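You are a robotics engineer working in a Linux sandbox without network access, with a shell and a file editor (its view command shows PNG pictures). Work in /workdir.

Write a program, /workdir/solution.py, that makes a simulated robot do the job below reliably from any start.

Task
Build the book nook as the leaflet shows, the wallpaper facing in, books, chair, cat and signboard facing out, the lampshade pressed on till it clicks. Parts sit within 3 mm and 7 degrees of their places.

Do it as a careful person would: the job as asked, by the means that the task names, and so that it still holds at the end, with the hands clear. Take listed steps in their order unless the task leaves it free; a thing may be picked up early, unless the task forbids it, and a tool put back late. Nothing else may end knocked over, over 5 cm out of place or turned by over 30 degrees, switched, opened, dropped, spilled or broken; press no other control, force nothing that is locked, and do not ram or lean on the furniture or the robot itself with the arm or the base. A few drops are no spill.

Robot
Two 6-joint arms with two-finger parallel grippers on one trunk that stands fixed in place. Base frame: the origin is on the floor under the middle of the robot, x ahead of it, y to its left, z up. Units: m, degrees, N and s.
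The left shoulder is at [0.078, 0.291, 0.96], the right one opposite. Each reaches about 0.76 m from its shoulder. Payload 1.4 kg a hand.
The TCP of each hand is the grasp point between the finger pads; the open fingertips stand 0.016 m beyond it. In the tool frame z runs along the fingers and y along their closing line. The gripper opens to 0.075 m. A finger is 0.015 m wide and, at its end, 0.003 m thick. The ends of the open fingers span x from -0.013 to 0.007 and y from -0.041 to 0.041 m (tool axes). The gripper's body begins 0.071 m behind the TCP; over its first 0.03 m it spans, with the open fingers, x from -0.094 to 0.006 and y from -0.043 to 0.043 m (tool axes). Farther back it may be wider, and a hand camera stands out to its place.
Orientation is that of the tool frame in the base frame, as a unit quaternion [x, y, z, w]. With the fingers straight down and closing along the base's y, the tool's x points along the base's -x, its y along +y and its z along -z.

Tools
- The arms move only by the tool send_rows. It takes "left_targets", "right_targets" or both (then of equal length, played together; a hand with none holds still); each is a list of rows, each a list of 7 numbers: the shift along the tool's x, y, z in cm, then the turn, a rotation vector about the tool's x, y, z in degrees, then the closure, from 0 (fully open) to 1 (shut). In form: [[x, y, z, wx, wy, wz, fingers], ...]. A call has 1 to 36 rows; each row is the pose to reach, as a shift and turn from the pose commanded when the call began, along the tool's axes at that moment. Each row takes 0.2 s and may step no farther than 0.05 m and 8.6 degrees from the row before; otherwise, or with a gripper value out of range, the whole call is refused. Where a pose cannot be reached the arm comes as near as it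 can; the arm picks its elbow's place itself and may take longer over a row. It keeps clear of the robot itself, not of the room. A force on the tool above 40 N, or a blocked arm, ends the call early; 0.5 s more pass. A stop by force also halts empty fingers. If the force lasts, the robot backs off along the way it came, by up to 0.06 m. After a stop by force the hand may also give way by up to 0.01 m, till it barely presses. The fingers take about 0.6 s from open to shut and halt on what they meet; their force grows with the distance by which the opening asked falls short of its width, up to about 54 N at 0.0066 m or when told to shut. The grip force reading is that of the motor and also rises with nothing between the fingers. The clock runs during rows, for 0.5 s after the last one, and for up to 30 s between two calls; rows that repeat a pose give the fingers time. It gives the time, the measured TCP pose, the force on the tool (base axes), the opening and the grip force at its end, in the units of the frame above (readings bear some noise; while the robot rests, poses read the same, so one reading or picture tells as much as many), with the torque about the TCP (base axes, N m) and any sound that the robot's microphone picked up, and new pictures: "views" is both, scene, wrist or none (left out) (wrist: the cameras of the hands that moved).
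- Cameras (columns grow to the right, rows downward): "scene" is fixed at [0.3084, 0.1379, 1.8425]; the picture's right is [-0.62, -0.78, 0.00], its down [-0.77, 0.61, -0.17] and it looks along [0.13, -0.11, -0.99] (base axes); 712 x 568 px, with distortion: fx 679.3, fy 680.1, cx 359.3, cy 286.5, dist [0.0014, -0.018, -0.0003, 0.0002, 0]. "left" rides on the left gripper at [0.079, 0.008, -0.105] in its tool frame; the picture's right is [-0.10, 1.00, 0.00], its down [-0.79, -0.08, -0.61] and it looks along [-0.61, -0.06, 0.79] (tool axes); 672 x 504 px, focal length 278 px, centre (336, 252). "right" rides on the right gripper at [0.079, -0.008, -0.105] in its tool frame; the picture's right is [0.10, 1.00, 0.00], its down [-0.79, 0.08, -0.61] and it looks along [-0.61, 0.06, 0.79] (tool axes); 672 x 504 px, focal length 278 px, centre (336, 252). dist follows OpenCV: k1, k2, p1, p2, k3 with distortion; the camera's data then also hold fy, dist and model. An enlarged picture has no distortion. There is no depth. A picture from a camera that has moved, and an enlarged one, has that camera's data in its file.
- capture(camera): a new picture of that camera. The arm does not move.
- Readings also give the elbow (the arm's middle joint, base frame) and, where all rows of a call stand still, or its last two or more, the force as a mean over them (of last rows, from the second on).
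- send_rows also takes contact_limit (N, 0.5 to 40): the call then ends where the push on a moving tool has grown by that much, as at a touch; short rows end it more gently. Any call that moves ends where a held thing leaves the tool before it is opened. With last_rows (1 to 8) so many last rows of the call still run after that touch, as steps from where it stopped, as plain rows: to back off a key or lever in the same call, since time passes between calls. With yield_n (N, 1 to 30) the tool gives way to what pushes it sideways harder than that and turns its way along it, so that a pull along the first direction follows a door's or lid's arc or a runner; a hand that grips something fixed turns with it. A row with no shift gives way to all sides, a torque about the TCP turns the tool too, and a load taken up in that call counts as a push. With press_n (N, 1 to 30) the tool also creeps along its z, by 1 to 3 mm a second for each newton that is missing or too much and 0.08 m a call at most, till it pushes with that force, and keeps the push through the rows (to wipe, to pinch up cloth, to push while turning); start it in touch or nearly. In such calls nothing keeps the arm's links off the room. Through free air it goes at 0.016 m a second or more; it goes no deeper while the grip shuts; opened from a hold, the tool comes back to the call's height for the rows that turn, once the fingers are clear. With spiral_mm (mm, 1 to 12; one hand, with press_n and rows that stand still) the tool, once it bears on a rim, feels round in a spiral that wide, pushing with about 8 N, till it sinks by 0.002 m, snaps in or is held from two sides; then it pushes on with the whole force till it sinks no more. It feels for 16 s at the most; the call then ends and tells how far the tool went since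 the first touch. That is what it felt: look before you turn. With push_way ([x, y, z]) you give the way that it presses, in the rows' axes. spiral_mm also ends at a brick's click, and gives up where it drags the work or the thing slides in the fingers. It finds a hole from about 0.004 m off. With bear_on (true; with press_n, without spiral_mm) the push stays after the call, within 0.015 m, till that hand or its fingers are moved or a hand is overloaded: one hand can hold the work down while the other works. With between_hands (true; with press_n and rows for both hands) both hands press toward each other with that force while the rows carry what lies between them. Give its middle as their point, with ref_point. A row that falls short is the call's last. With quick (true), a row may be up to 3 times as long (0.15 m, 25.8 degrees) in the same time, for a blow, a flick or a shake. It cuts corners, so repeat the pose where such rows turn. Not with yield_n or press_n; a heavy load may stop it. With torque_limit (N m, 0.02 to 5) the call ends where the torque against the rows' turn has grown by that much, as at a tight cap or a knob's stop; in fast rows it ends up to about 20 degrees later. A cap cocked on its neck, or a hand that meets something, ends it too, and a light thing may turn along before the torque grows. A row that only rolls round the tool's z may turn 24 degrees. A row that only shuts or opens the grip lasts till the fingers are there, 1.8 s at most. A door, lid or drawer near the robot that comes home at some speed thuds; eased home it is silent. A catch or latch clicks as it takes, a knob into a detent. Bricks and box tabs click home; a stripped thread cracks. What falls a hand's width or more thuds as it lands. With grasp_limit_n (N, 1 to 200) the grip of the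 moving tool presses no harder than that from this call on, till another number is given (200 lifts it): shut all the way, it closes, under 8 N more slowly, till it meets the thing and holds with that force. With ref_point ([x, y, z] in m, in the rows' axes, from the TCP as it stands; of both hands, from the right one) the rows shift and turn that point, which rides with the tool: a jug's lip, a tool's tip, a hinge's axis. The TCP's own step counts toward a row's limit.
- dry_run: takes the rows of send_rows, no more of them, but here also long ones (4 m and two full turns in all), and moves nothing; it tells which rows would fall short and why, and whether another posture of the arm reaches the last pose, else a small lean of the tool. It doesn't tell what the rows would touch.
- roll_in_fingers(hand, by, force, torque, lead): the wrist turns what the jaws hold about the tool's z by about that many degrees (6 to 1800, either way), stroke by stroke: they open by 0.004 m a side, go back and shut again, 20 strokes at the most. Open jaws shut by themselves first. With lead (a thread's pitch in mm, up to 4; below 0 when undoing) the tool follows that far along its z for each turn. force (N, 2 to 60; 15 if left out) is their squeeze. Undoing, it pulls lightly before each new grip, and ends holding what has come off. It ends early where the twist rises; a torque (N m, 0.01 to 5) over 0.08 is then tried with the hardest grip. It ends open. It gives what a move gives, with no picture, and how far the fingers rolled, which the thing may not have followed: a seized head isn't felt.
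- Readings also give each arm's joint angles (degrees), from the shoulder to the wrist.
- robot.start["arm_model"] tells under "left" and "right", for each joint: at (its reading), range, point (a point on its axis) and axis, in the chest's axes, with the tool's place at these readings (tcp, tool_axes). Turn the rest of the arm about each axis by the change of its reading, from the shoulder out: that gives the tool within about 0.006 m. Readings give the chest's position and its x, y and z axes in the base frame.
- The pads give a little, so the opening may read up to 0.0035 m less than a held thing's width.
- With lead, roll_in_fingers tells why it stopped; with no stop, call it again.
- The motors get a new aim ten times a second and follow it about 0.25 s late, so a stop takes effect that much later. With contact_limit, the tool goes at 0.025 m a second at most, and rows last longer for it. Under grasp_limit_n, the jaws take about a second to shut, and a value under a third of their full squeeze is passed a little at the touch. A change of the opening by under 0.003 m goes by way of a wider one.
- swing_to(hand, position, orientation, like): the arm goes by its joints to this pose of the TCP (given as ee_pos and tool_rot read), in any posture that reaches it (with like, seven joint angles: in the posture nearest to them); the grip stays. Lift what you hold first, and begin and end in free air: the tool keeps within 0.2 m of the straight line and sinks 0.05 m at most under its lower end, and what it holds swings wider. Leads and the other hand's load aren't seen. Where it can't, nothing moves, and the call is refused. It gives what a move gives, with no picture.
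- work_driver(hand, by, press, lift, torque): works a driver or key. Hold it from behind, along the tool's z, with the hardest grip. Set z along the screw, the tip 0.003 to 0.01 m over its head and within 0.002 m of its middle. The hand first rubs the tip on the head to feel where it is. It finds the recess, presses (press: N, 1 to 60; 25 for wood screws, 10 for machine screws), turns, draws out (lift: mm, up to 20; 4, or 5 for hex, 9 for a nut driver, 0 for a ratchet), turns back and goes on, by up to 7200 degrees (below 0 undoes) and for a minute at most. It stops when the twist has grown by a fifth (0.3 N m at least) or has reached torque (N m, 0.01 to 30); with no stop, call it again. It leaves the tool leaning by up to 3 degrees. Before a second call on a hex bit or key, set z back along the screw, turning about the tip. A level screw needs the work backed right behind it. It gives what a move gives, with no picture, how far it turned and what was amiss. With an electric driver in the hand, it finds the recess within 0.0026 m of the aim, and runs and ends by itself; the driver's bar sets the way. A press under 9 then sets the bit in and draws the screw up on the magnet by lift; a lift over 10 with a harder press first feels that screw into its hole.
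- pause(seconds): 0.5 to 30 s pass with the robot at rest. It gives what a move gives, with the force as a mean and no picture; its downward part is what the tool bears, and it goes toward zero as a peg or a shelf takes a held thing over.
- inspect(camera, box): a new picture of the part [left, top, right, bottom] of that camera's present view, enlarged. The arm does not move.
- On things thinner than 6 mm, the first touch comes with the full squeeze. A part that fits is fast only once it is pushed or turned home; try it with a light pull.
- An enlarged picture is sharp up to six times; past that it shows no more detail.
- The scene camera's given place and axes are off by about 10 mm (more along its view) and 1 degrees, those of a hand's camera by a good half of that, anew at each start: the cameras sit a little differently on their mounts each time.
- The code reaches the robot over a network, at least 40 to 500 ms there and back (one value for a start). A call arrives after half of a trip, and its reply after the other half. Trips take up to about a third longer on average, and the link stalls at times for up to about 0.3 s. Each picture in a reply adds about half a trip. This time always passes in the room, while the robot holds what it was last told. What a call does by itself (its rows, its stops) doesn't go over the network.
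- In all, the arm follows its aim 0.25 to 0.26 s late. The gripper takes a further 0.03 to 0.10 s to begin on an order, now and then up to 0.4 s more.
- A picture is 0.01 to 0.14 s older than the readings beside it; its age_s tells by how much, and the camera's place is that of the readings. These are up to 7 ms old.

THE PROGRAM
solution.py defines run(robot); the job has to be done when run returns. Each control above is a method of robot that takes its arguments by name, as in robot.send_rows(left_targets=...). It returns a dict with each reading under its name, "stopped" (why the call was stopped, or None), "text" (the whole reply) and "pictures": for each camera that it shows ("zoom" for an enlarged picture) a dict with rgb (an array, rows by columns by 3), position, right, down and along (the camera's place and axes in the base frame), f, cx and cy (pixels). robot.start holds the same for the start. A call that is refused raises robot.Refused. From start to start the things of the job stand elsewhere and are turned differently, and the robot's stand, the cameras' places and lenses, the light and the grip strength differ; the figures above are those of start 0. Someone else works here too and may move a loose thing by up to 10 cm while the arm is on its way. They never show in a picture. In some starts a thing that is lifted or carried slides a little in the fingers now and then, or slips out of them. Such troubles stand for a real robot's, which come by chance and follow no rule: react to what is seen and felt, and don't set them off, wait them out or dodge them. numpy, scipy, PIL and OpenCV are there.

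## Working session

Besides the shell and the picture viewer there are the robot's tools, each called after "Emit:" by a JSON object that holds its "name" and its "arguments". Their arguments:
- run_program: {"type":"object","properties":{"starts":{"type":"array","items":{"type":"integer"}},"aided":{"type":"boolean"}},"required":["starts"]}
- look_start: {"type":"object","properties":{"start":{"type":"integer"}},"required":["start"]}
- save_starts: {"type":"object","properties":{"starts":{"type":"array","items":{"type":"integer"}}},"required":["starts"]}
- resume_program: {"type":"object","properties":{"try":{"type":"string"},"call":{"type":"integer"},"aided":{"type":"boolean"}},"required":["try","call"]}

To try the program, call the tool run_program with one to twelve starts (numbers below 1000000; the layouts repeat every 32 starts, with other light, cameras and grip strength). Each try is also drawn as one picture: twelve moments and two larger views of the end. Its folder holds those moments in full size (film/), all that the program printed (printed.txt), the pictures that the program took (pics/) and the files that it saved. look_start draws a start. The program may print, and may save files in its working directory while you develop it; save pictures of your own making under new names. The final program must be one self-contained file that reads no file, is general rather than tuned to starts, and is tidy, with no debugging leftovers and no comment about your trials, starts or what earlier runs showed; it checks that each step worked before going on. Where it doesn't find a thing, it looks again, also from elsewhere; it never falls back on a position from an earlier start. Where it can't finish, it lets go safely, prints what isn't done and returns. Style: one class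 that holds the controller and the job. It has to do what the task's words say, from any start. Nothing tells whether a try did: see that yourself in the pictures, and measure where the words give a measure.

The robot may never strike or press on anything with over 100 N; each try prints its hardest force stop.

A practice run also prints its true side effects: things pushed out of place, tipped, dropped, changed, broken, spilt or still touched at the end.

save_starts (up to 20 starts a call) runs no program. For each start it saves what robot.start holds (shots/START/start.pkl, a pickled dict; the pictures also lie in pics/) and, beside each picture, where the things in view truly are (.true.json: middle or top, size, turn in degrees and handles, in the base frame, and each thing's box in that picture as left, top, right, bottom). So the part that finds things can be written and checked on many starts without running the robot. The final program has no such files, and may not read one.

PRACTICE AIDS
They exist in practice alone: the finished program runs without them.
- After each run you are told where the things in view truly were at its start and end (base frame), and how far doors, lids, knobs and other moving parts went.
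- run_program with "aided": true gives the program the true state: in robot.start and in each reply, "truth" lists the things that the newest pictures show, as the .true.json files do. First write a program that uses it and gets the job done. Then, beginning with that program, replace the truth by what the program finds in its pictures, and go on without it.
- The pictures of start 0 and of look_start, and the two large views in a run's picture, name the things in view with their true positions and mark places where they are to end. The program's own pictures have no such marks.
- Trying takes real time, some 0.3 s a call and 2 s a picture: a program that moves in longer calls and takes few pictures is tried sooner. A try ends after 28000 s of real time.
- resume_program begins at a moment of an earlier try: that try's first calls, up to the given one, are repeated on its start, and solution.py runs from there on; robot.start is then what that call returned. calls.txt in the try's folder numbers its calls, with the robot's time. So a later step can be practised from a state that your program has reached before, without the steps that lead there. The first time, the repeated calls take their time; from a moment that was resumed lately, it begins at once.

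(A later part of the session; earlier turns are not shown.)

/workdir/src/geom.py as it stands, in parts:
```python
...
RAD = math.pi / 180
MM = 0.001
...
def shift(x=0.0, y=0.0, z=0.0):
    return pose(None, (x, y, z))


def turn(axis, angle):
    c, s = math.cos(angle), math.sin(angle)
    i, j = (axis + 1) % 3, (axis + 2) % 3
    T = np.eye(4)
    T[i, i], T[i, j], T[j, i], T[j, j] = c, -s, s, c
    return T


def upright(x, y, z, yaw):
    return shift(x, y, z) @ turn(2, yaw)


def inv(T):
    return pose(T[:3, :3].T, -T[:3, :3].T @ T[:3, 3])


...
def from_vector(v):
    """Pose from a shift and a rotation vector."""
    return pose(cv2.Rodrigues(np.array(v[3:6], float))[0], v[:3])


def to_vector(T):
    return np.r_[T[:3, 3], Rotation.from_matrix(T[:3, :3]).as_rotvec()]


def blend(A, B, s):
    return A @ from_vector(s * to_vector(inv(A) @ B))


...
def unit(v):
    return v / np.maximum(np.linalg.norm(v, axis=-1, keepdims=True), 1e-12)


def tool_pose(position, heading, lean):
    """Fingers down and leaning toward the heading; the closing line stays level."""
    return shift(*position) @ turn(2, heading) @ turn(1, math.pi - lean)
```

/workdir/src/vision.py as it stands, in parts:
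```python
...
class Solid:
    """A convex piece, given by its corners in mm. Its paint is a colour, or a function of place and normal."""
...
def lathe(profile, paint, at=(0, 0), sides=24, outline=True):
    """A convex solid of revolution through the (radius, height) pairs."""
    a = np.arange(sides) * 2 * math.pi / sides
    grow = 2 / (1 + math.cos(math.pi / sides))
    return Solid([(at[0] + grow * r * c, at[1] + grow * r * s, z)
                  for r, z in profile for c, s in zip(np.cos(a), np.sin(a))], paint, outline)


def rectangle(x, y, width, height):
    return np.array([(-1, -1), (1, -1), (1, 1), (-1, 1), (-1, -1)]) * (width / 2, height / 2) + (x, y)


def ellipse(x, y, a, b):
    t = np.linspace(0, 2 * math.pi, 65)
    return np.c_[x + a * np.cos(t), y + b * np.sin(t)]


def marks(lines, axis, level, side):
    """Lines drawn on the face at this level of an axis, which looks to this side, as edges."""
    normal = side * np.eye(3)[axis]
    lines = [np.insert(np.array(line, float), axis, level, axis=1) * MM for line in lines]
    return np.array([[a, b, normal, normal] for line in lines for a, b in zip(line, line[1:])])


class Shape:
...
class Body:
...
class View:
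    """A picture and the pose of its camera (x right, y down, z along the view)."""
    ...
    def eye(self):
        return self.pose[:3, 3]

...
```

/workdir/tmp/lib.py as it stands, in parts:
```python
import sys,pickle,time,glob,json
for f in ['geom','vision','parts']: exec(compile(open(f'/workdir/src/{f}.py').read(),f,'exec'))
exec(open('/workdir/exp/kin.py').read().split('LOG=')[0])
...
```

View /workdir/tmp/a.png

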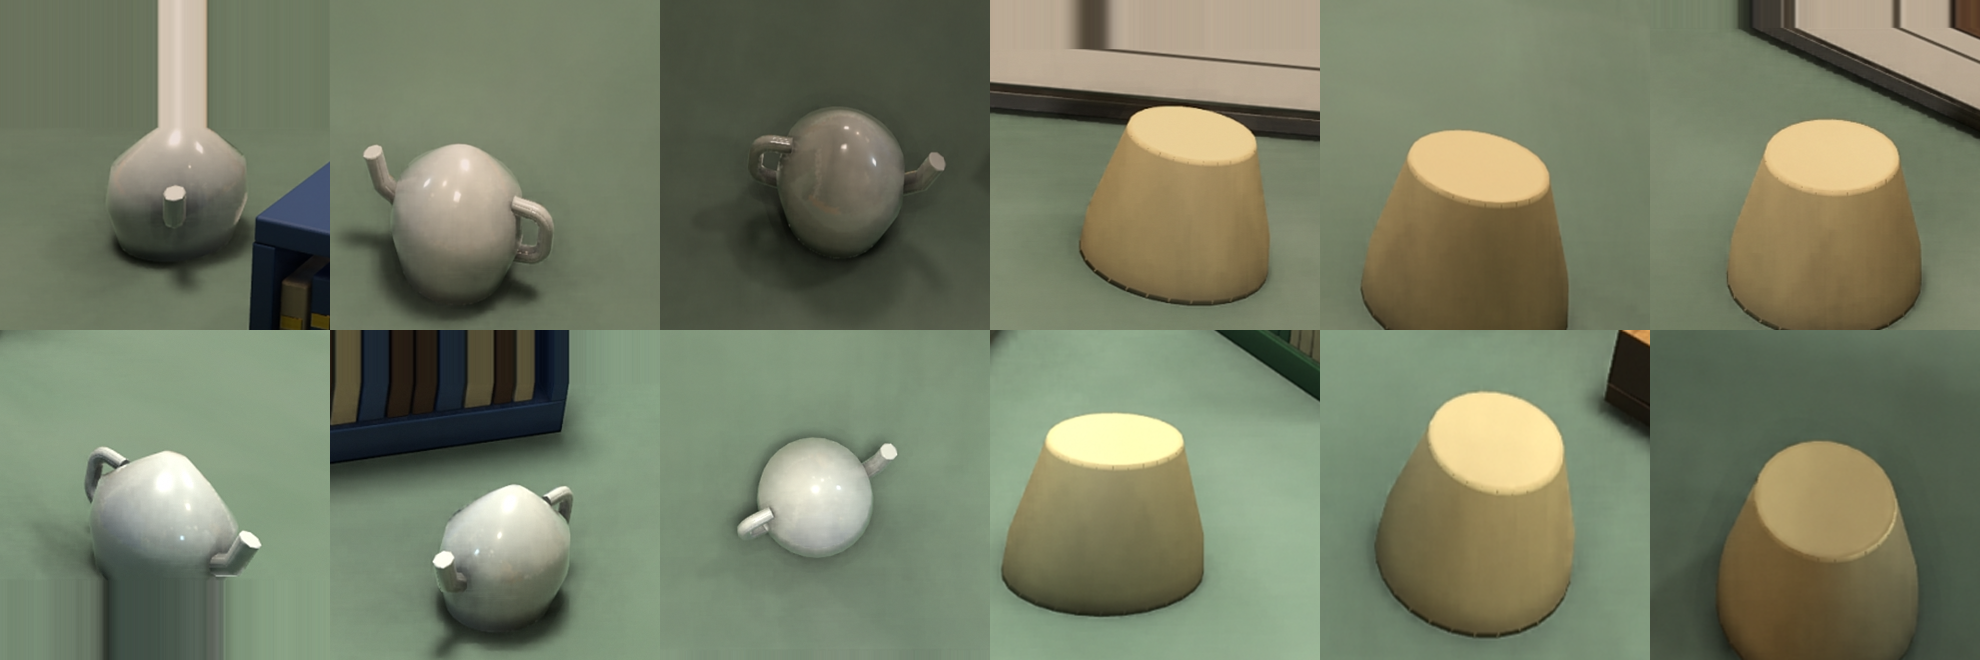

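```bash
cd /workdir && rm -f src/parts_old.py && cp src/parts.py tmp/parts_old.py && sed -i "s#for f in \['geom','vision','parts'\]: exec(compile(open(f'/workdir/src/{f}.py').read(),f,'exec'))#for f in ['src/geom','src/vision','tmp/parts_old']: exec(compile(open(f'/workdir/{f}.py').read(),f,'exec'))#" tmp/lib.py && rm src/parts.py && cat > src/kit.py <<'EOF'


# ---------------------------------------------------------------- the kit, in mm; the front of a part is its -y

TABLE_Z = 0.74
PLY, SLOT, TAB, PEG, BOARD, SHELF = 4.9, 5.4, 9.0, 5.0, 14.0, 29.7
MAT, OAK, BIRCH, CHAR, CUT = (125, 150, 120), (210, 150, 85), (215, 170, 115), (35, 25, 20), (75, 55, 45)
BRASS, WALNUT, OCHRE, BLACK = (125, 100, 25), (80, 55, 42), (160, 110, 35), (30, 30, 30)


def peg(x, y, z, paint=(190, 150, 100)):
    return lathe([(2.5, z), (2.5, z + 2.7), (1.9, z + 4.1), (0.8, z + 4.9)], paint, (x, y), 12)


def coat(ground, axis, side, *areas, rest=None):
    """Paint with convex areas of other colours on the faces that look to this side of an axis."""
    def paint(points, normals):
        colour = np.tile(np.array(ground, float), (len(points), 1))
        flat = np.delete(points, axis, axis=1)
        for line, shade in areas:
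            way, to = np.diff(line, axis=0), flat[:, None] - line[:-1]
            colour[(way[:, 0] * to[..., 1] >= way[:, 1] * to[..., 0]).all(1)] = shade
        away = normals[:, axis] * side < 0.5
        colour[away] = ground if rest is None else rest(normals[away])
        return colour
    return paint


def plywood(ground=(150, 115, 70), *areas):
    return coat(ground, 1, -1, *areas, rest=lambda n: np.where(n[:, 1:2] > 0.5, (150, 115, 70), CUT))


def plate(outline, paint):
    return Solid([(x, y, z) for x, z in outline for y in (-PLY / 2, PLY / 2)], paint)


def mirrored(outline):
    return [(side * x, z) for x, z in outline for side in (-1, 1)]


def tab(x, width, z=0.0, length=-TAB):
    end = z + length
    half = [(width / 2, z), (width / 2, end - math.copysign(1.3, length)), (width / 2 - 1.3, end)]
    return plate(np.array(mirrored(half)) + (x, 0), plywood())


def rounded(width, low, high, radius):
    corners = ((1, high - radius), (-1, high - radius), (-1, low + radius), (1, low + radius))
    line = [(side * (width / 2 - radius) + radius * math.cos(a), z + radius * math.sin(a))
            for k, (side, z) in enumerate(corners) for a in (k + np.arange(5) / 4) * math.pi / 2]
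    return np.array(line + line[:1])


def cushion(xs, ys, zs, radius=3.1):
    a = np.radians([0, 30, 60, 90])
    ways = np.array([(math.cos(u) * math.cos(v), math.sin(u) * math.cos(v), math.sin(v)) for u in a for v in a])
    return Solid(np.concatenate([(x, y, z) + radius * (ways - 1) * (i, j, k) for x, i in zip(xs, (-1, 1))
                                 for y, j in zip(ys, (-1, 1)) for z, k in zip(zs, (-1, 1))]), OCHRE)


def tube(path, radius, paint):
    ball = radius * unit(np.array([way for way in np.ndindex(3, 3, 3) if way != (1, 1, 1)]) - 1.0)
    return [Solid(np.r_[ball + (a[0], 0, a[1]), ball + (b[0], 0, b[1])], paint) for a, b in zip(path, path[1:])]


def board(length, width, colour, areas=(), pegs=()):
    """A floor plate or rack: a dark cut edge over a paler base."""
    xs, ys = (-length / 2, length / 2), (-width / 2, width / 2)
    top = box(xs, ys, (-10, 0), coat(colour, 2, 1, *areas, rest=lambda n: CHAR))
    solids = [top, box(xs, ys, (-BOARD, -10), UNKNOWN, False)] + [peg(x, y, 0) for x, y in pegs]
    return Shape(solids, *([marks([line for line, _ in areas], 2, 0, 1)] if areas else []))


def floor_shape():
    red = (185, 70, 58)
    rug = [(ellipse(7, -10, 46 - inset, 36 - inset), colour) for inset, colour in
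           ((0, red), (4.1, (245, 220, 160)), (5.8, red), (9.5, (85, 105, 105)), (12.4, red))]
    slots = [(x, 60, 20.9, SLOT) for x in (-40, 40)] + [(x, y, SLOT, 20.9) for x in (-75, 75) for y in (-35, 35)]
    slots += [(-50, -46, 16.9, SLOT), (20, -60, 12.9, SLOT), (56, -60, 12.9, SLOT)]
    pegs = [(-56, 43), (-20, 43), (56, 42), (10, 14), (30, 14), (-28, -8), (20, -28)]
    return board(170, 140, OAK, rug + [(rectangle(*slot), CHAR) for slot in slots], pegs)


def shelf_shape(colour, pegs):
    books = rectangle(0, 17.05, 51, 19.9)
    case = box((-28, 28), (-9.95, 9.95), (0, SHELF), coat(colour, 1, -1, (books, UNKNOWN)))
    return Shape([case] + [peg(x, 0, SHELF) for x in pegs], marks([books], 1, -9.95, -1))


def turned(colour, *profiles, top=None, sides=24):
    return Shape([lathe(profile, colour, sides=sides) for profile in profiles] + ([top] if top else []))


def chair_shape():
    return Shape([box((-18.1, 18.1), (-15, 15), (0, 5.5), (60, 42, 30)), cushion((-17, 17), (8.2, 16.1), (5.5, 42)),
                  cushion((-12.1, 12.1), (-16, 9.2), (5.5, 16)), cushion((-19.1, -12.1), (-15, 12.3), (5.5, 25.2)),
                  cushion((12.1, 19.1), (-15, 12.3), (5.5, 25.2))])


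def plant_shape():
    return Shape([lathe([(6.75, 0), (8.4, 11.2), (7.5, 11.9)], (105, 60, 38)),
                  lathe([(6, 12), (8.3, 15.6), (8.3, 19.1), (7.2, 21.2), (3.5, 24.3)], (80, 120, 60), sides=16)])


def teapot_shape():
    china = (160, 158, 150)
    belly = lathe([(6.8, 0), (8.45, 5), (8, 9.9), (5, 13.5), (2, 16.1)], china)
    return Shape([belly] + tube([(-7, 4), (-11.8, 5), (-11.8, 11), (-6, 12)], 1, china)
                 + tube([(7, 5), (11, 7), (12.7, 12.2)], 1.3, china))


def wall_shape(width, tabs, paper, frame, inner, top_tabs=(-45, 45)):
    areas = [(rectangle(0, 17, width + 2, 36), (65, 45, 25)), frame, inner]
    solids = [plate(rectangle(0, 60, width, 120), plywood(paper, *areas))]
    solids += [tab(x, 20) for x in (-tabs, tabs)] + [tab(x, 14, 120, 8) for x in top_tabs]
    return Shape(solids, marks([[(-width / 2, 35), (width / 2, 35)], frame[0], inner[0]], 1, -PLY / 2, -1))


def sign_shape():
    ink, lines = (38, 32, 42), [rounded(96 - 2 * inset, inset, 26 - inset, 4.2 - inset / 2) for inset in (1.45, 2.5)]
    face = plate(rounded(96, 0, 26, 4.2), plywood(ink, (lines[0], (130, 110, 70)), (lines[1], ink)))
    return Shape([face, tab(0, 30)], marks(lines, 1, -PLY / 2, -1))


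def railing_shape():
    paint = plywood((125, 102, 65))
    bars = [(0, 2.6, 56, 5.2), (0, 23.6, 56, 5)] + [(x, 13.15, 5, 15.9) for x in (-13, 0, 13)]
    bars += [(x, 13.15, 4.5, 15.9) for x in (-25.75, 25.75)]
    return Shape([plate(rectangle(*bar), paint) for bar in bars] + [tab(x, 12) for x in (-18, 18)])


def cat_shape():
    belly = np.maximum(ellipse(0, 8, 5.1, 9), (-9, 0))
    paint = plywood((150, 92, 35), (belly, (150, 138, 112)))
    body = mirrored([(11.9, 0), (13.5, 8.2), (12.9, 13.9), (10.5, 20), (6.2, 24.5)])
    head = mirrored([(6.2, 24.5), (8.3, 27), (8.9, 29.8), (8.2, 35.9), (3.2, 37.3)])
    ears = [[(8.2 * side, 35.9), (8 * side, 41.9), (3.2 * side, 37.3)] for side in (-1, 1)]
    return Shape([plate(outline, paint) for outline in [body, head] + ears] + [tab(0, 16)],
                 marks([belly[np.r_[-10:0, 1:43]]], 1, -PLY / 2, -1))


def beam_shape():
    slots = [rectangle(x, 0, 5.5, 15.2) for x in (-75, 75)] + [rectangle(0, 0, 31, 5.5)]
    paint = coat((125, 90, 70), 2, 1, *[(slot, UNKNOWN) for slot in slots], rest=lambda n: (60, 42, 32))
    return Shape([box((-85, 85), (-12, 12), (0, 8.8), paint)], marks(slots, 2, 8.8, 1))


class Grip:
    """Where the pads take a part, how wide it is there, and the hand's headings in the part's frame (None: any)."""

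    def __init__(self, point, width, headings=None):
        self.point, self.width, self.headings = np.array(point, float) * MM, width * MM, headings


ALONG, ACROSS = (0, 180), (90, -90)


class Kind:
    """A thing of the kit: its shape and grips, and its seat (x, y, z, turn) on the floor plate or another part.

    Symmetry is how many of its turns look the same, 0 for a round part.
    """

    def __init__(self, name, shape, grips=(), base=None, seat=(0, 0, 0, 0), symmetry=1, depth=PEG):
        self.name, self.shape, self.grips, self.base, self.symmetry = name, shape, grips, base, symmetry
        self.seat, self.depth = upright(*np.array(seat[:3]) * MM, seat[3] * RAD), depth * MM


def kit():
    """The floor plate, the two racks and then the parts in the leaflet's order."""
    shelf_grips = [Grip((0, 0, 19), 20, ALONG), Grip((0, 0, 19), 56, ACROSS)]
    wall_grips, beam_grips = [Grip((0, 0, 104), PLY, ALONG)], [Grip((0, 0, 9), 24, ALONG)]
    lamp = turned(BRASS, [(9.8, 0), (9.8, 5.4), (4.45, 9)], [(4.45, 9), (4.45, 29.7)],
                  [(4.45, 29.7), (5.95, 34), (5.95, 47.5), (4.45, 52)], [(4.45, 52), (4.45, 61.3)],
                  top=peg(0, 0, 61.3, BRASS))
    shade = turned((185, 160, 115), [(13.7, 0), (13.3, 5), (9.2, 19.1)], sides=32)
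    stool = turned((50, 90, 85), [(9.2, 0), (10.55, 12), (8, 15)])
    leg = turned(WALNUT, [(9.9, 0), (9.9, 5.6), (4.45, 9.1)], [(4.45, 9.1), (4.45, 11.3)],
                 [(4.45, 11.3), (6.5, 13.7), (6.5, 22.8)], top=peg(0, 0, 22.8))
    disc = turned((190, 145, 95), [(16.2, 0), (17, 8.2)], top=peg(0, 0, 8.2), sides=32)
    window = wall_shape(144, 40, (125, 115, 85), (rectangle(33, 77, 46, 62), (40, 30, 22)),
                        (rectangle(33, 77, 40.4, 56.4), (80, 100, 115)), ())
    picture = wall_shape(125, 35, (35, 70, 45), (rectangle(-6.5, 78.8, 40, 42.5), (130, 85, 30)),
                         (rectangle(-6.5, 78.8, 34.6, 37.1), (130, 120, 95)))
    clock = wall_shape(125, 35, (125, 50, 42), (ellipse(0, 82, 16, 16), (45, 35, 25)),
                       (ellipse(0, 82, 13.6, 13.6), (175, 175, 160)))
    beam = beam_shape()
    return [
        Kind("floor", floor_shape()),
        Kind("wall rack", board(160, 120, BIRCH)),
        Kind("small rack", board(260, 50, BIRCH)),
        Kind("red shelf", shelf_shape((125, 45, 40), (-18, 18)), shelf_grips, "floor", (-38, 43, 0, 0)),
        Kind("green shelf", shelf_shape((45, 85, 50), (-18, 18)), shelf_grips, "red shelf", (0, 0, SHELF, 0)),
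        Kind("blue shelf", shelf_shape((45, 60, 100), (0,)), shelf_grips, "green shelf", (0, 0, SHELF, 0)),
        Kind("pot plant", plant_shape(), [Grip((0, 0, 13), 16.8)], "blue shelf", (0, 0, SHELF, 0), 0),
        Kind("lamp stand", lamp, [Grip((0, 0, 39), 11.9)], "floor", (56, 42, 0, 0), 0),
        Kind("lampshade", shade, [Grip((0, 0, 9), 27)], "lamp stand", (0, 0, 61.3, 0), 0),
        Kind("armchair", chair_shape(), [Grip((0, 0, 16), 38.2, ACROSS), Grip((0, 12.15, 33), 7.9, ALONG)],
             "floor", (20, 14, 0, 0)),
        Kind("footstool", stool, [Grip((0, 0, 11), 21.1)], "floor", (20, -28, 0, 0), 0),
        Kind("table leg", leg, [Grip((0, 0, 18), 13)], "floor", (-28, -8, 0, 0), 0),
        Kind("table disc", disc, [Grip((0, 0, 9), 34)], "table leg", (0, 0, 22.8, 0), 0),
        Kind("teapot", teapot_shape(), [Grip((0, 0, 10), 16.9, (-30, 0, 30, 150, 180, 210))], "table disc",
             (0, 0, 8.2, 0)),
        Kind("railing", railing_shape(), [Grip((0, 0, 17), PLY, ALONG)], "floor", (38, -60, 0, 0), depth=TAB),
        Kind("cat", cat_shape(), [Grip((0, 0, 24), PLY, ALONG)], "floor", (-50, -46, 0, 0), depth=TAB),
        Kind("window wall", window, wall_grips, "floor", (0, 60, 0, 0), depth=TAB),
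        Kind("picture wall", picture, wall_grips, "floor", (-75, 0, 0, 90), depth=TAB),
        Kind("clock wall", clock, wall_grips, "floor", (75, 0, 0, -90), depth=TAB),
        Kind("back beam", beam, beam_grips, "floor", (0, 45, 120, 0), 2, 8),
        Kind("front beam", beam, beam_grips, "floor", (0, -45, 120, 0), 2, 8),
        Kind("signboard", sign_shape(), [Grip((0, 0, 15), PLY, ALONG)], "front beam", (0, 0, 8.8, 0), depth=TAB),
    ]


RACKED = {"clock wall": ("wall rack", 0, -42), "picture wall": ("wall rack", 0, 0), "window wall": ("wall rack", 0, 42),
          "signboard": ("small rack", -70, 0), "railing": ("small rack", 35.5, 0), "cat": ("small rack", 107.5, 0)}
TABLE = Body(Shape([box((0, 1100), (-700, 900), (700, TABLE_Z / MM), MAT, False)]), np.eye(4))
EOF
cat > src/belief.py <<'EOF'


# ---------------------------------------------------------------- what is known of the places

def slight(T):
    """Shift and rotation vector of a pose that is nearly none."""
    return np.array([*T[:3, 3], (T[2, 1] - T[1, 2]) / 2, (T[0, 2] - T[2, 0]) / 2, (T[1, 0] - T[0, 1]) / 2])


def spread(level, height, tilt, yaw):
    """Six deviations from millimetres and degrees."""
    return np.array([level * MM, level * MM, height * MM, tilt * RAD, tilt * RAD, yaw * RAD])


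class Belief:
    """One Kalman filter over the errors of the arms, the cameras and the things' poses, in named blocks."""

    def __init__(self):
        self.blocks, self.mean, self.covariance = {}, np.zeros(0), np.zeros((0, 0))

    def __getitem__(self, key):
        return self.mean[self.blocks[key]]

    def reset(self, key, deviations):
        if key not in self.blocks:
            self.blocks[key] = slice(len(self.mean), len(self.mean) + len(deviations))
            self.mean = np.pad(self.mean, (0, len(deviations)))
            self.covariance = np.pad(self.covariance, (0, len(deviations)))
        self.fade(key, np.zeros(len(deviations)), deviations)

    def fade(self, key, kept, deviations):
        """Keeps these shares of a block's values and adds new errors of these sizes."""
        block = self.blocks[key]
        self.mean[block] *= kept
        self.covariance[block] *= np.reshape(kept, (-1, 1))
        self.covariance[:, block] *= kept
        self.covariance[block, block] += np.diag(np.square(deviations))

    def linear(self, function, keys):
        """A pose that depends on these blocks, and its derivative in its own frame."""
        T = function()
        back, slope = inv(T), np.zeros((6, len(self.mean)))
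        for key in set(keys):
            for i in range(self.blocks[key].start, self.blocks[key].stop):
                self.mean[i] += 1e-5
                slope[:, i] = slight(back @ function()) / 1e-5
                self.mean[i] -= 1e-5
        return T, slope

    def variance(self, slope):
        return slope @ self.covariance @ slope.T

    def replace(self, key, slope):
        """Makes a block the error of a pose with this derivative."""
        block, cross, own = self.blocks[key], slope @ self.covariance, self.variance(slope)
        self.mean[block] = 0
        self.covariance[block], self.covariance[:, block] = cross, cross.T
        self.covariance[block, block] = own

    def learn(self, slope, information, pull):
        """Takes in a measurement, given as its information matrix and that matrix times its value."""
        cross = self.covariance @ slope.T
        gain = cross @ np.linalg.inv(np.eye(len(slope)) + information @ slope @ cross)
        self.mean += gain @ pull
        self.covariance -= gain @ information @ cross.T
        self.covariance = (self.covariance + self.covariance.T) / 2


class Thing:
    """A thing of the kit where it is believed to be: on the table, on another thing or in a hand."""

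    def __init__(self, kind, belief):
        self.kind, self.name, self.shape, self.belief = kind, kind.name, kind.shape, belief
        self.parent, self.local, self.seated = None, None, False
        belief.reset(self.name, np.ones(6))

    @property
    def keys(self):
        return [self.name] + (self.parent.keys if self.parent else [])

    @property
    def relative(self):
        return self.local @ from_vector(self.belief[self.name])

    @property
    def pose(self):
        return self.parent.pose @ self.relative if self.parent else self.relative

    @property
    def body(self):
        return Body(self.shape, self.pose, self.name)

    def put(self, parent, local, deviations):
        """Starts afresh from a pose in the parent's frame."""
        self.parent, self.local = parent, local
        self.belief.reset(self.name, deviations)

    def hand_over(self, parent):
        """Changes the parent, and keeps the pose and all that is known of it."""
        local, slope = self.belief.linear(lambda: inv(parent.pose) @ self.pose if parent else self.pose,
                                          self.keys + (parent.keys if parent else []))
        self.parent, self.local = parent, local
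        self.belief.replace(self.name, slope)

    def loosen(self, deviations):
        self.belief.fade(self.name, np.ones(6), deviations)
EOF
cat > src/arm.py <<'EOF'


# ---------------------------------------------------------------- the arms

SHOULDER, UPPER, FOREARM, FOREARM_RISE, WRIST = 0.02, 0.264, 0.245, 0.06, 0.0737
HAND = np.array([0.044, 0, 0.1666])
OPEN = 0.075
PAD = np.array([-0.0015, 0, 0.011])
ROW = np.array([100, 100, 100, 1 / RAD, 1 / RAD, 1 / RAD])


def finger_shape(gap):
    """The two fingers as the hand's camera sees them, in the tool frame."""
    levels = [(16, -5.6, -0.4, 2.2), (-9.5, -27.3, 0.2, 6.9), (-42, -59.6, 2.9, 20.2)]
    rings = [np.array([(x, gap / MM / 2 + y, z) for x in (back, 6.5) for y in ys]) for z, back, *ys in levels]
    shape = Shape([Solid(np.r_[a, b] * (1, side, 1), BLACK) for side in (-1, 1) for a, b in zip(rings, rings[1:])])
    real = shape.edges[:, :2, 2].max(1) - np.minimum(shape.edges[:, :2, 2].min(1), 0) > 5 * MM
    shape.edges, shape.crease = shape.edges[real], np.zeros(real.sum(), bool)
    return shape


PALM = Shape([box((-97, 8), (-66, 66), (-88, -43), BLACK, False),
              lathe([(30, -197), (30, -88)], UNKNOWN, (-44, 0), 8, False),
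              box((-125, -15), (-30, 30), (-197, -137), UNKNOWN, False)])


class Arm:
    """One arm: its kinematics, its readings, the pose it was told and the pose it is believed to have."""

    def __init__(self, robot, side, belief):
        self.robot, self.side, self.belief = robot, side, belief
        left = side == "left"
        self.signs = np.array([-1, 1, 1, 1, -1, -1.0]) if left else np.ones(6)
        self.base = np.array([0.06, 0.3 if left else -0.3, 0.96])
        ends = np.array(robot.start["arm_model"][side]["range"]).T
        self.limits = np.sort([self.own_angles(end) for end in ends], axis=0)
        self.keys = [side + " joints", side + " slop"]
        self.eye_keys = self.keys + [side + " eye"]
        self.forget()
        self.angles = self.own_angles(robot.start[side + "_joint angles"])
        self.aim = self.forward(self.angles)
        self.slack, self.closure, self.load = np.zeros(3), 0.0, None
        self.note(robot.start)
        self.mount = inv(self.forward(self.angles)) @ View(robot.start["pictures"][side]).given

    def forget(self):
        """Back to what is known beforehand of the joints' offsets, sag and backlash and of the camera's mount."""
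        self.belief.reset(self.side + " joints", np.r_[np.full(6, 2 * RAD), np.full(3, 0.03), np.full(3, 0.15 * RAD),
                                                       np.full(3, 0.5 * MM)])
        self.belief.reset(self.side + " slop", np.full(6, 0.12 * RAD))
        self.belief.reset(self.side + " eye", spread(6, 6, 0.6, 0.6))

    def own_angles(self, reading):
        return (np.array(reading)[[0, 1, 3, 4, 5, 6]] - (0, 0, 0, 0, 90, 0)) * RAD * self.signs

    def forward(self, q):
        pitches = np.cumsum(q[1:4])
        s, c = np.sin(pitches), np.cos(pitches)
        out = SHOULDER + UPPER * s[0] + FOREARM * s[1] - FOREARM_RISE * c[1] + WRIST * s[2]
        up = UPPER * c[0] + FOREARM * c[1] + FOREARM_RISE * s[1] + WRIST * c[2]
        T = turn(2, q[0]) @ turn(1, pitches[2]) @ turn(0, q[4]) @ turn(2, q[5])
        T[:3, 3] = self.base + (out * math.cos(q[0]), out * math.sin(q[0]), up) + T[:3, :3] @ HAND
        return T

    def solve(self, poses):
        """Joint angles for one or many poses, and the room that is left: to the joints' ends and to full stretch."""
        R = poses[..., :3, :3]
        wrist = poses[..., :3, 3] - R @ HAND - self.base
        azimuth = np.arctan2(wrist[..., 1], wrist[..., 0])
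        c, s = np.cos(azimuth)[..., None], np.sin(azimuth)[..., None]
        out, side = c * R[..., 0, :] + s * R[..., 1, :], c * R[..., 1, :] - s * R[..., 0, :]
        pitch = np.arctan2(out[..., 2], R[..., 2, 2]) % (2 * math.pi)
        r = np.hypot(wrist[..., 0], wrist[..., 1]) - SHOULDER - WRIST * np.sin(pitch)
        h = wrist[..., 2] - WRIST * np.cos(pitch)
        lower = math.hypot(FOREARM, FOREARM_RISE)
        bend = np.arccos(np.clip((r * r + h * h - UPPER ** 2 - lower ** 2) / (2 * UPPER * lower), -1, 1))
        shoulder = np.arctan2(r, h) - np.arctan2(lower * np.sin(bend), UPPER + lower * np.cos(bend))
        elbow = bend + math.atan2(FOREARM_RISE, FOREARM)
        q = np.stack([azimuth, shoulder, elbow, pitch - shoulder - elbow, -np.arcsin(np.clip(side[..., 2], -1, 1)),
                      np.arctan2(side[..., 0], side[..., 1])], -1)
        return q, np.minimum(q - self.limits[0], self.limits[1] - q).min(-1), UPPER + lower - np.hypot(r, h)

    def error(self, q):
        """How far the links stand from the motors' readings, by the joints' offsets and their sag."""
        values = self.belief[self.side + " joints"]
        fore = q[..., 1] + q[..., 2]
        wrist = 0.1 * np.sin(fore + q[..., 3])
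        elbow = wrist + 1.6 * (FOREARM * np.sin(fore) - FOREARM_RISE * np.cos(fore))
        none = np.zeros_like(fore)
        sag = np.stack([none, elbow + 0.69 * np.sin(q[..., 1]), elbow, wrist, none, none], -1)
        return values[:6] + sag * np.r_[0, values[6:9], 0, 0]

    @property
    def pose(self):
        values = self.belief[self.side + " joints"]
        q = self.angles + self.error(self.angles) + self.belief[self.side + " slop"]
        q[[0, 4, 5]] += values[9:12] * self.slack
        T = self.forward(q)
        T[:3, 3] += values[12:]
        return T

    @property
    def camera(self):
        return self.pose @ self.mount @ from_vector(self.belief[self.side + " eye"])

    @property
    def bodies(self):
        at = self.pose
        return [Body(finger_shape(self.gap), at), Body(PALM, at)]

    def motor_angles(self, poses):
        """The readings at which the tool truly has these poses."""
        q = self.solve(poses)[0]
        return q - self.error(q - self.error(q))

    def note(self, reply):
        """Takes the readings of a reply; the tool's and the elbow's places make the joint angles finer."""
        self.reply, self.gap = reply, reply[self.side + "_finger_gap"]
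        coarse = self.own_angles(reply[self.side + "_joint angles"])
        tool = pose(Rotation.from_quat(reply[self.side + "_tool_rot"]).as_matrix(), reply[self.side + "_ee_pos"])

        def misses(q):
            out = SHOULDER + UPPER * math.sin(q[1])
            elbow = self.base + (out * math.cos(q[0]), out * math.sin(q[0]), UPPER * math.cos(q[1]))
            return np.r_[(q - coarse) / (0.05 * RAD), slight(inv(tool) @ self.forward(q)) / spread(0.1, 0.1, 0.08, 0.08),
                         (elbow - reply[self.side + "_elbow"]) / (0.1 * MM)]

        slope = np.array([(misses(coarse + 1e-5 * way) - misses(coarse)) / 1e-5 for way in np.eye(6)]).T
        angles = coarse - np.linalg.lstsq(slope, misses(coarse), rcond=None)[0]
        step, self.angles = angles - self.angles, angles
        self.slack = np.clip(self.slack + step[[0, 4, 5]] / (0.1 * RAD), -1, 1)
        kept = np.exp(-0.1 - np.abs(step) / (3 * RAD))
        self.belief.fade(self.side + " slop", kept, 0.12 * RAD * np.sqrt(1 - kept ** 2))

    def send(self, aims, closure=None, **options):
        """Plays rows to these poses, which are given as the motors read them."""
        self.closure = self.closure if closure is None else closure
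        for first in range(0, len(aims), 36):
            rows = [[*(to_vector(inv(self.aim) @ aim) * ROW).tolist(), self.closure] for aim in aims[first:first + 36]]
            self.note(self.robot.send_rows(**{self.side + "_targets": rows}, **options))
            self.aim = aims[first + len(rows) - 1]
            if self.reply["stopped"]:
                self.aim = self.forward(self.angles)
                break
        return self.reply

    def glide(self, aim, step=0.03, **options):
        """Moves the aim along a straight line."""
        way = to_vector(inv(self.aim) @ aim)
        count = max(1, math.ceil(max(np.linalg.norm(way[:3]) / step, np.linalg.norm(way[3:]) / (7 * RAD))))
        return self.send([blend(self.aim, aim, (k + 1) / count) for k in range(count)], **options)

    def aim_for(self, target):
        return self.forward(self.motor_angles(target))

    def swing(self, aim):
        self.note(self.robot.swing_to(hand=self.side, position=aim[:3, 3].tolist(),
                                      orientation=Rotation.from_matrix(aim[:3, :3]).as_quat().tolist()))
        self.aim = aim

    def set_gap(self, gap, **options):
        return self.send([self.aim], float(np.clip(1 - gap / OPEN, 0, 1)), **options)
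EOF
cat > tmp/new.py <<'EOF'
import sys,pickle,time,glob,json
for f in ['geom','vision','kit','belief','arm']: exec(compile(open(f'/workdir/src/{f}.py').read(),f'/workdir/src/{f}.py','exec'))
sys.path.insert(0,'/workdir/tmp'); from mont import mont
np.set_printoptions(precision=2,suppress=True,linewidth=170)
class Fake:
    def __init__(s,n): s.start=pickle.load(open(f'/workdir/shots/{n}/start.pkl','rb'))
EOF
cat > tmp/x.py <<'EOF'
exec(open('tmp/new.py').read())
t=time.time(); K=kit(); print(time.time()-t)
r=Fake(0); b=Belief()
for side in('left','right'):
    a=Arm(r,side,b); print(a.limits/RAD,a.angles/RAD,a.pose,a.mount,a.solve(a.pose))
t=time.time(); b.linear(lambda:a.camera,a.eye_keys); print(time.time()-t)
t=time.time(); a.bodies; print(time.time()-t)
EOF
python3 tmp/x.py
```

```text
0.11771821975708008
[[-173.  -88.    2.  -88.  -88. -118.]
 [ 148.  118.  175.   88.   88.  118.]] [-25.54   7.42  86.92  85.47   0.57 -25.68] [[-1.   -0.   -0.    0.29]
 [-0.    1.   -0.01  0.17]
 [ 0.   -0.01 -1.    1.02]
 [ 0.    0.    0.    1.  ]] [[-0.1  -0.78 -0.61  0.08]
 [ 0.99 -0.08 -0.06  0.01]
 [-0.   -0.62  0.79 -0.11]
 [ 0.    0.    0.    1.  ]] (array([-0.45,  0.13,  1.52,  1.49,  0.01, -0.45]), np.float64(0.044137511582683864), np.float64(0.10163692811141806))
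[[-148.  -88.    2.  -88.  -88. -118.]
 [ 173.  118.  175.   88.   88.  118.]] [-26.55   5.23  96.77  77.34   0.55 -26.49] [[-1.    0.    0.01  0.28]
 [ 0.    1.   -0.01 -0.44]
 [-0.01 -0.01 -1.    0.99]
 [ 0.    0.    0.    1.  ]] [[ 0.1  -0.79 -0.61  0.08]
 [ 1.    0.07  0.06 -0.01]
 [-0.   -0.61  0.79 -0.11]
 [ 0.    0.    0.    1.  ]] (array([-0.46,  0.09,  1.69,  1.35,  0.01, -0.46]), np.float64(0.18612295688080716), np.float64(0.1295482293453662))
0.005106449127197266
0.002640247344970703
```

```bash
cd /workdir && cat > tmp/x.py <<'EOF'
exec(open('tmp/new.py').read())
def chk(a,r):
    q=a.own_angles(r[a.side+'_joint angles']); out=SHOULDER+UPPER*math.sin(q[1]); e=a.base+(out*math.cos(q[0]),out*math.sin(q[0]),UPPER*math.cos(q[1]))
    tool=pose(Rotation.from_quat(r[a.side+"_tool_rot"]).as_matrix(), r[a.side+"_ee_pos"])
    print(a.side,(r[a.side+'_elbow']-e)*1e3,(tool[:3,3]-a.forward(q)[:3,3])*1e3,(a.solve(tool)[0]-q)/RAD)
for n in range(5):
    r=Fake(n); b=Belief()
    for side in('left','right'):
        a=Arm(r,side,b); chk(a,r.start)
chk(a,{'right_ee_pos': [0.4974, -0.0084, 0.7773],'right_tool_rot': [-0.336, 0.9, 0.132, 0.246],'right_joint angles': [31.4, 49.5, 0.0, 84.6, 14.6, 80.8, -7.0],'right_elbow': [0.2481, -0.1846, 1.1312]})
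a=Arm(r,'left',b)
chk(a,{'left_ee_pos': [0.2527, 0.5025, 0.9887],'left_tool_rot': [-0.219, 0.974, 0.01, 0.05],'left_joint angles': [-44.6, 5.6, 0.0, 96.0, 72.9, 88.0, -19.2],'left_elbow': [0.0938, 0.3312, 1.2226]})
EOF
python3 tmp/x.py; cat tmp/e4.py | head -30
```

```text
left [ 2.46  1.72 -1.32] [-0.04 -0.    0.15] [ 0.01 -0.05  0.02 -0.02  0.02  0.  ]
right [-1.64  0.31  3.22] [-0.37  0.11 -0.42] [-0.05  0.01  0.1  -0.01 -0.04  0.06]
left [-2.45  0.91  0.06] [ 0.13 -0.02  0.05] [ 0.02 -0.05  0.05 -0.08  0.02  0.06]
right [-1.79 -3.28  0.33] [-0.4   0.23 -0.05] [-0.01 -0.09  0.12 -0.02  0.01  0.02]
left [-1.89 -2.12 -0.3 ] [-0.19  0.02 -0.16] [ 0.03 -0.09  0.14 -0.1   0.08  0.06]
right [1.06 1.23 1.72] [-0.38  0.19 -0.41] [ 0.01 -0.03  0.14 -0.05  0.02  0.02]
left [ 0.2   0.51 -0.1 ] [-0.3  -0.04 -0.14] [-0.   -0.02  0.06 -0.    0.04  0.01]
right [ 1.89  0.71 -1.85] [-0.02 -0.15  0.17] [-0.01  0.02 -0.06  0.05  0.06  0.12]
left [ 1.21 -0.2   2.31] [-0.21  0.1  -0.19] [-0.01  0.05 -0.01  0.05  0.02  0.13]
right [ 0.02  0.5  -1.08] [0.25 0.19 0.28] [ 0.05  0.02 -0.09  0.06  0.01  0.06]
right [-0.32  0.39 -0.25] [ 0.15 -0.3   0.17] [-0.03  0.02 -0.12  0.18  0.02 -0.  ]
left [ 1.22 -0.93 -0.14] [-0.26  0.07  0.03] [ 0.08 -0.   -0.    0.03  0.06  0.04]
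exec(open('tmp/lib.py').read())
D=pickle.load(open('runs/008_start10/D.pkl','rb')); k=Kin(pickle.load(open('shots/10/start.pkl','rb')),'left')
F=upright(.51,.015,.752,-math.pi/2); q0=D[0][1]; b=Body(FLOOR,F); E={}
for n,(tag,qc,q,Fo,p,t) in enumerate(D):
    if p is not None:
        v=View(p); f=Fit([b],[(v,[TABLE])],v.pose,[.006]*3+[2*RAD]*3).search(50 if n==0 else 12); b.pose=f.motion@b.pose
        Tt=F@inv(b.pose)@k.fk(q)
        if n==0: C=inv(Tt)@k.fk(q); 
        E[n]=apply(turn(2,-q0[0]),(Tt@C)[:3,3]-k.fk(q)[:3,3])/MM
for j in range(6):
    R=[(n,d) for n,d in enumerate(D) if d[0]==f'j{j}']
    print(j,'cmd',np.array([d[1][j]-q0[j] for n,d in R])/RAD); print('  got',np.array([d[2][j]-q0[j] for n,d in R])/RAD)
    if j==0: print('  true-read tang mm',np.array([E[n][1] for n,d in R if n in E]))
for name in ['none','d1','d2','d3','d4']:
    R=[(n,d) for n,d in enumerate(D) if d[0]==name]
    e=np.array([d[2]-d[1] for n,d in R])/RAD; x=np.array([apply(turn(2,-q0[0]),k.fk(d[2])[:3,3]-k.fk(d[1])[:3,3]) for n,d in R])/MM
    print(name,'mean',e.mean(0),'sd',e.std(0),'xyz',x.mean(0),x.std(0))
    if R[0][0] in E: y=np.array([E[n] for n,d in R]); print('    true-read',y.mean(0),y.std(0),'true-cmd sd',(x+y).std(0))
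```

```bash
cd /workdir && python3 - <<'EOF'
s=open('src/arm.py').read()
a=s.index('    def note(self, reply):'); b=s.index('    def send(self')
s=s[:a]+'''    def note(self, reply):
        """Takes the readings of a reply; the tool's place makes the joint angles finer."""
        self.reply, self.gap = reply, reply[self.side + "_finger_gap"]
        coarse = self.own_angles(reply[self.side + "_joint angles"])
        tool = pose(Rotation.from_quat(reply[self.side + "_tool_rot"]).as_matrix(), reply[self.side + "_ee_pos"])

        def misses(q):
            return np.r_[(q - coarse) / (0.05 * RAD), slight(inv(tool) @ self.forward(q)) / spread(0.1, 0.1, 0.06, 0.06)]

        slope = np.array([(misses(coarse + 1e-5 * way) - misses(coarse)) / 1e-5 for way in np.eye(6)]).T
        self.take_angles(coarse - np.linalg.lstsq(slope, misses(coarse), rcond=None)[0])

    def take_angles(self, angles):
        step, self.angles = angles - self.angles, angles
        self.slack = np.clip(self.slack + step[[0, 4, 5]] / (0.1 * RAD), -1, 1)
        kept = np.exp(-np.abs(step) / (2 * RAD) - min(0.1, np.abs(step).max() / (2 * RAD)))
        self.belief.fade(self.side + " slop", kept, 0.12 * RAD * np.sqrt(1 - kept ** 2))

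'''+s[b:]
open('src/arm.py','w').write(s)
EOF
cat > exp/dbg.py <<'EOF'

import time, pickle
LOG=open('log.txt','w')
SC=np.array([1e3,1e3,1e3,1/RAD,1/RAD,1/RAD])
def log(*a):
    LOG.write(' '.join(np.array2string(x,precision=2,suppress_small=True,max_line_width=200) if isinstance(x,np.ndarray) else f'{x:.3g}' if isinstance(x,float) else str(x) for x in a)+'\n'); LOG.flush()
EOF
cat > mk.sh <<'EOF'
#!/bin/bash
cat src/geom.py src/vision.py src/kit.py src/belief.py src/arm.py $(ls src/room.py src/eyes.py src/plan.py src/job.py 2>/dev/null) $(for e in "$@"; do echo exp/$e.py; done) > solution.py; python3 -m py_compile solution.py; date
EOF
cat > exp/e6.py <<'EOF'
def run(robot):
    b=Belief(); L=Arm(robot,'right',b); D=[]; rng=np.random.default_rng(0)
    for T0 in (tool_pose((.44,0,.87),40*RAD,20*RAD),tool_pose((.42,-.05,.87),90*RAD,25*RAD)):
        L.swing(T0); q0=L.solve(T0)[0]
        def rec(tag): D.append((tag,L.solve(L.aim)[0],L.angles.copy(),np.array(L.reply['right_force']),L.reply['clock']))
        rec('init')
        for j,st in [(0,.06),(1,.06),(2,.1),(3,.15),(4,.15)]:
            q=q0.copy()
            for i,d in enumerate([1]*8+[-1]*13+[1]*5):
                q[j]+=d*st*RAD; L.send([L.forward(q)]); rec(f'j{j}')
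        for i in range(30):
            L.send([shift(*rng.uniform(-.004,.004,3))@T0]); rec('rnd')
        L.note(robot.pause(seconds=3)); rec('pause')
        for i in range(6):
            L.glide(shift(0,0,.03)@T0); L.glide(T0,step=.006); rec('down')
    pickle.dump(D,open('D.pkl','wb'))
EOF
./mk.sh dbg e6
```

```text
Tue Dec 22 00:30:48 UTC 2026
```

Emit:
{"name": "run_program", "arguments": {"starts": [5]}}

```text
start 5: the program ran to its end; ended at 349 s after 348 calls; force stops 0; side effects: none; picture: runs/010_start5/film.png
truly, at the start (base frame, m): model floor middle [0.51, 0.029, 0.75], turned -89.0 degrees; model bookshelf middle [0.355, -0.194, 0.757], turned 151.0 degrees; model bookshelf middle [0.534, -0.112, 0.757], turned -142.0 degrees; model bookshelf middle [0.58, -0.225, 0.757], turned -11.0 degrees; model armchair middle [0.553, -0.338, 0.761], turned 113.0 degrees; model pot plant middle [0.691, -0.386, 0.752], turned -141.0 degrees; model lamp stand middle [0.654, -0.274, 0.773], turned -98.0 degrees; model footstool middle [0.387, -0.329, 0.747], turned -47.0 degrees; model table leg middle [0.441, -0.179, 0.754], turned -138.0 degrees; model table disc middle [0.438, -0.25, 0.747], turned -177.0 degrees; model teapot middle [0.578, -0.271, 0.748], turned -162.0 degrees; model window wall middle [0.561, 0.259, 0.809], turned -73.0 degrees; model picture wall middle [0.521, 0.247, 0.813], turned -73.0 degrees; model clock wall middle [0.48, 0.235, 0.813], turned -73.0 degrees; model signboard middle [0.393, 0.363, 0.762], turned -97.0 degrees; model railing middle [0.38, 0.258, 0.762], turned -97.0 degrees
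truly, at the end (base frame, m): model floor middle [0.51, 0.029, 0.75], turned -89.0 degrees; model bookshelf middle [0.355, -0.194, 0.757], turned 151.0 degrees; model bookshelf middle [0.534, -0.112, 0.757], turned -142.0 degrees; model bookshelf middle [0.58, -0.225, 0.757], turned -11.0 degrees; model armchair middle [0.553, -0.338, 0.761], turned 113.0 degrees; model pot plant middle [0.691, -0.386, 0.752], turned -141.0 degrees; model lamp stand middle [0.654, -0.274, 0.773], turned -98.0 degrees; model footstool middle [0.387, -0.329, 0.747], turned -47.0 degrees; model table leg middle [0.441, -0.179, 0.754], turned -138.0 degrees; model table disc middle [0.438, -0.25, 0.747], turned -177.0 degrees; model teapot middle [0.578, -0.271, 0.748], turned -162.0 degrees; model window wall middle [0.561, 0.259, 0.809], turned -73.0 degrees; model picture wall middle [0.521, 0.247, 0.813], turned -73.0 degrees; model clock wall middle [0.48, 0.235, 0.813], turned -73.0 degrees; model signboard middle [0.393, 0.363, 0.762], turned -97.0 degrees; model railing middle [0.38, 0.258, 0.762], turned -97.0 degrees
```

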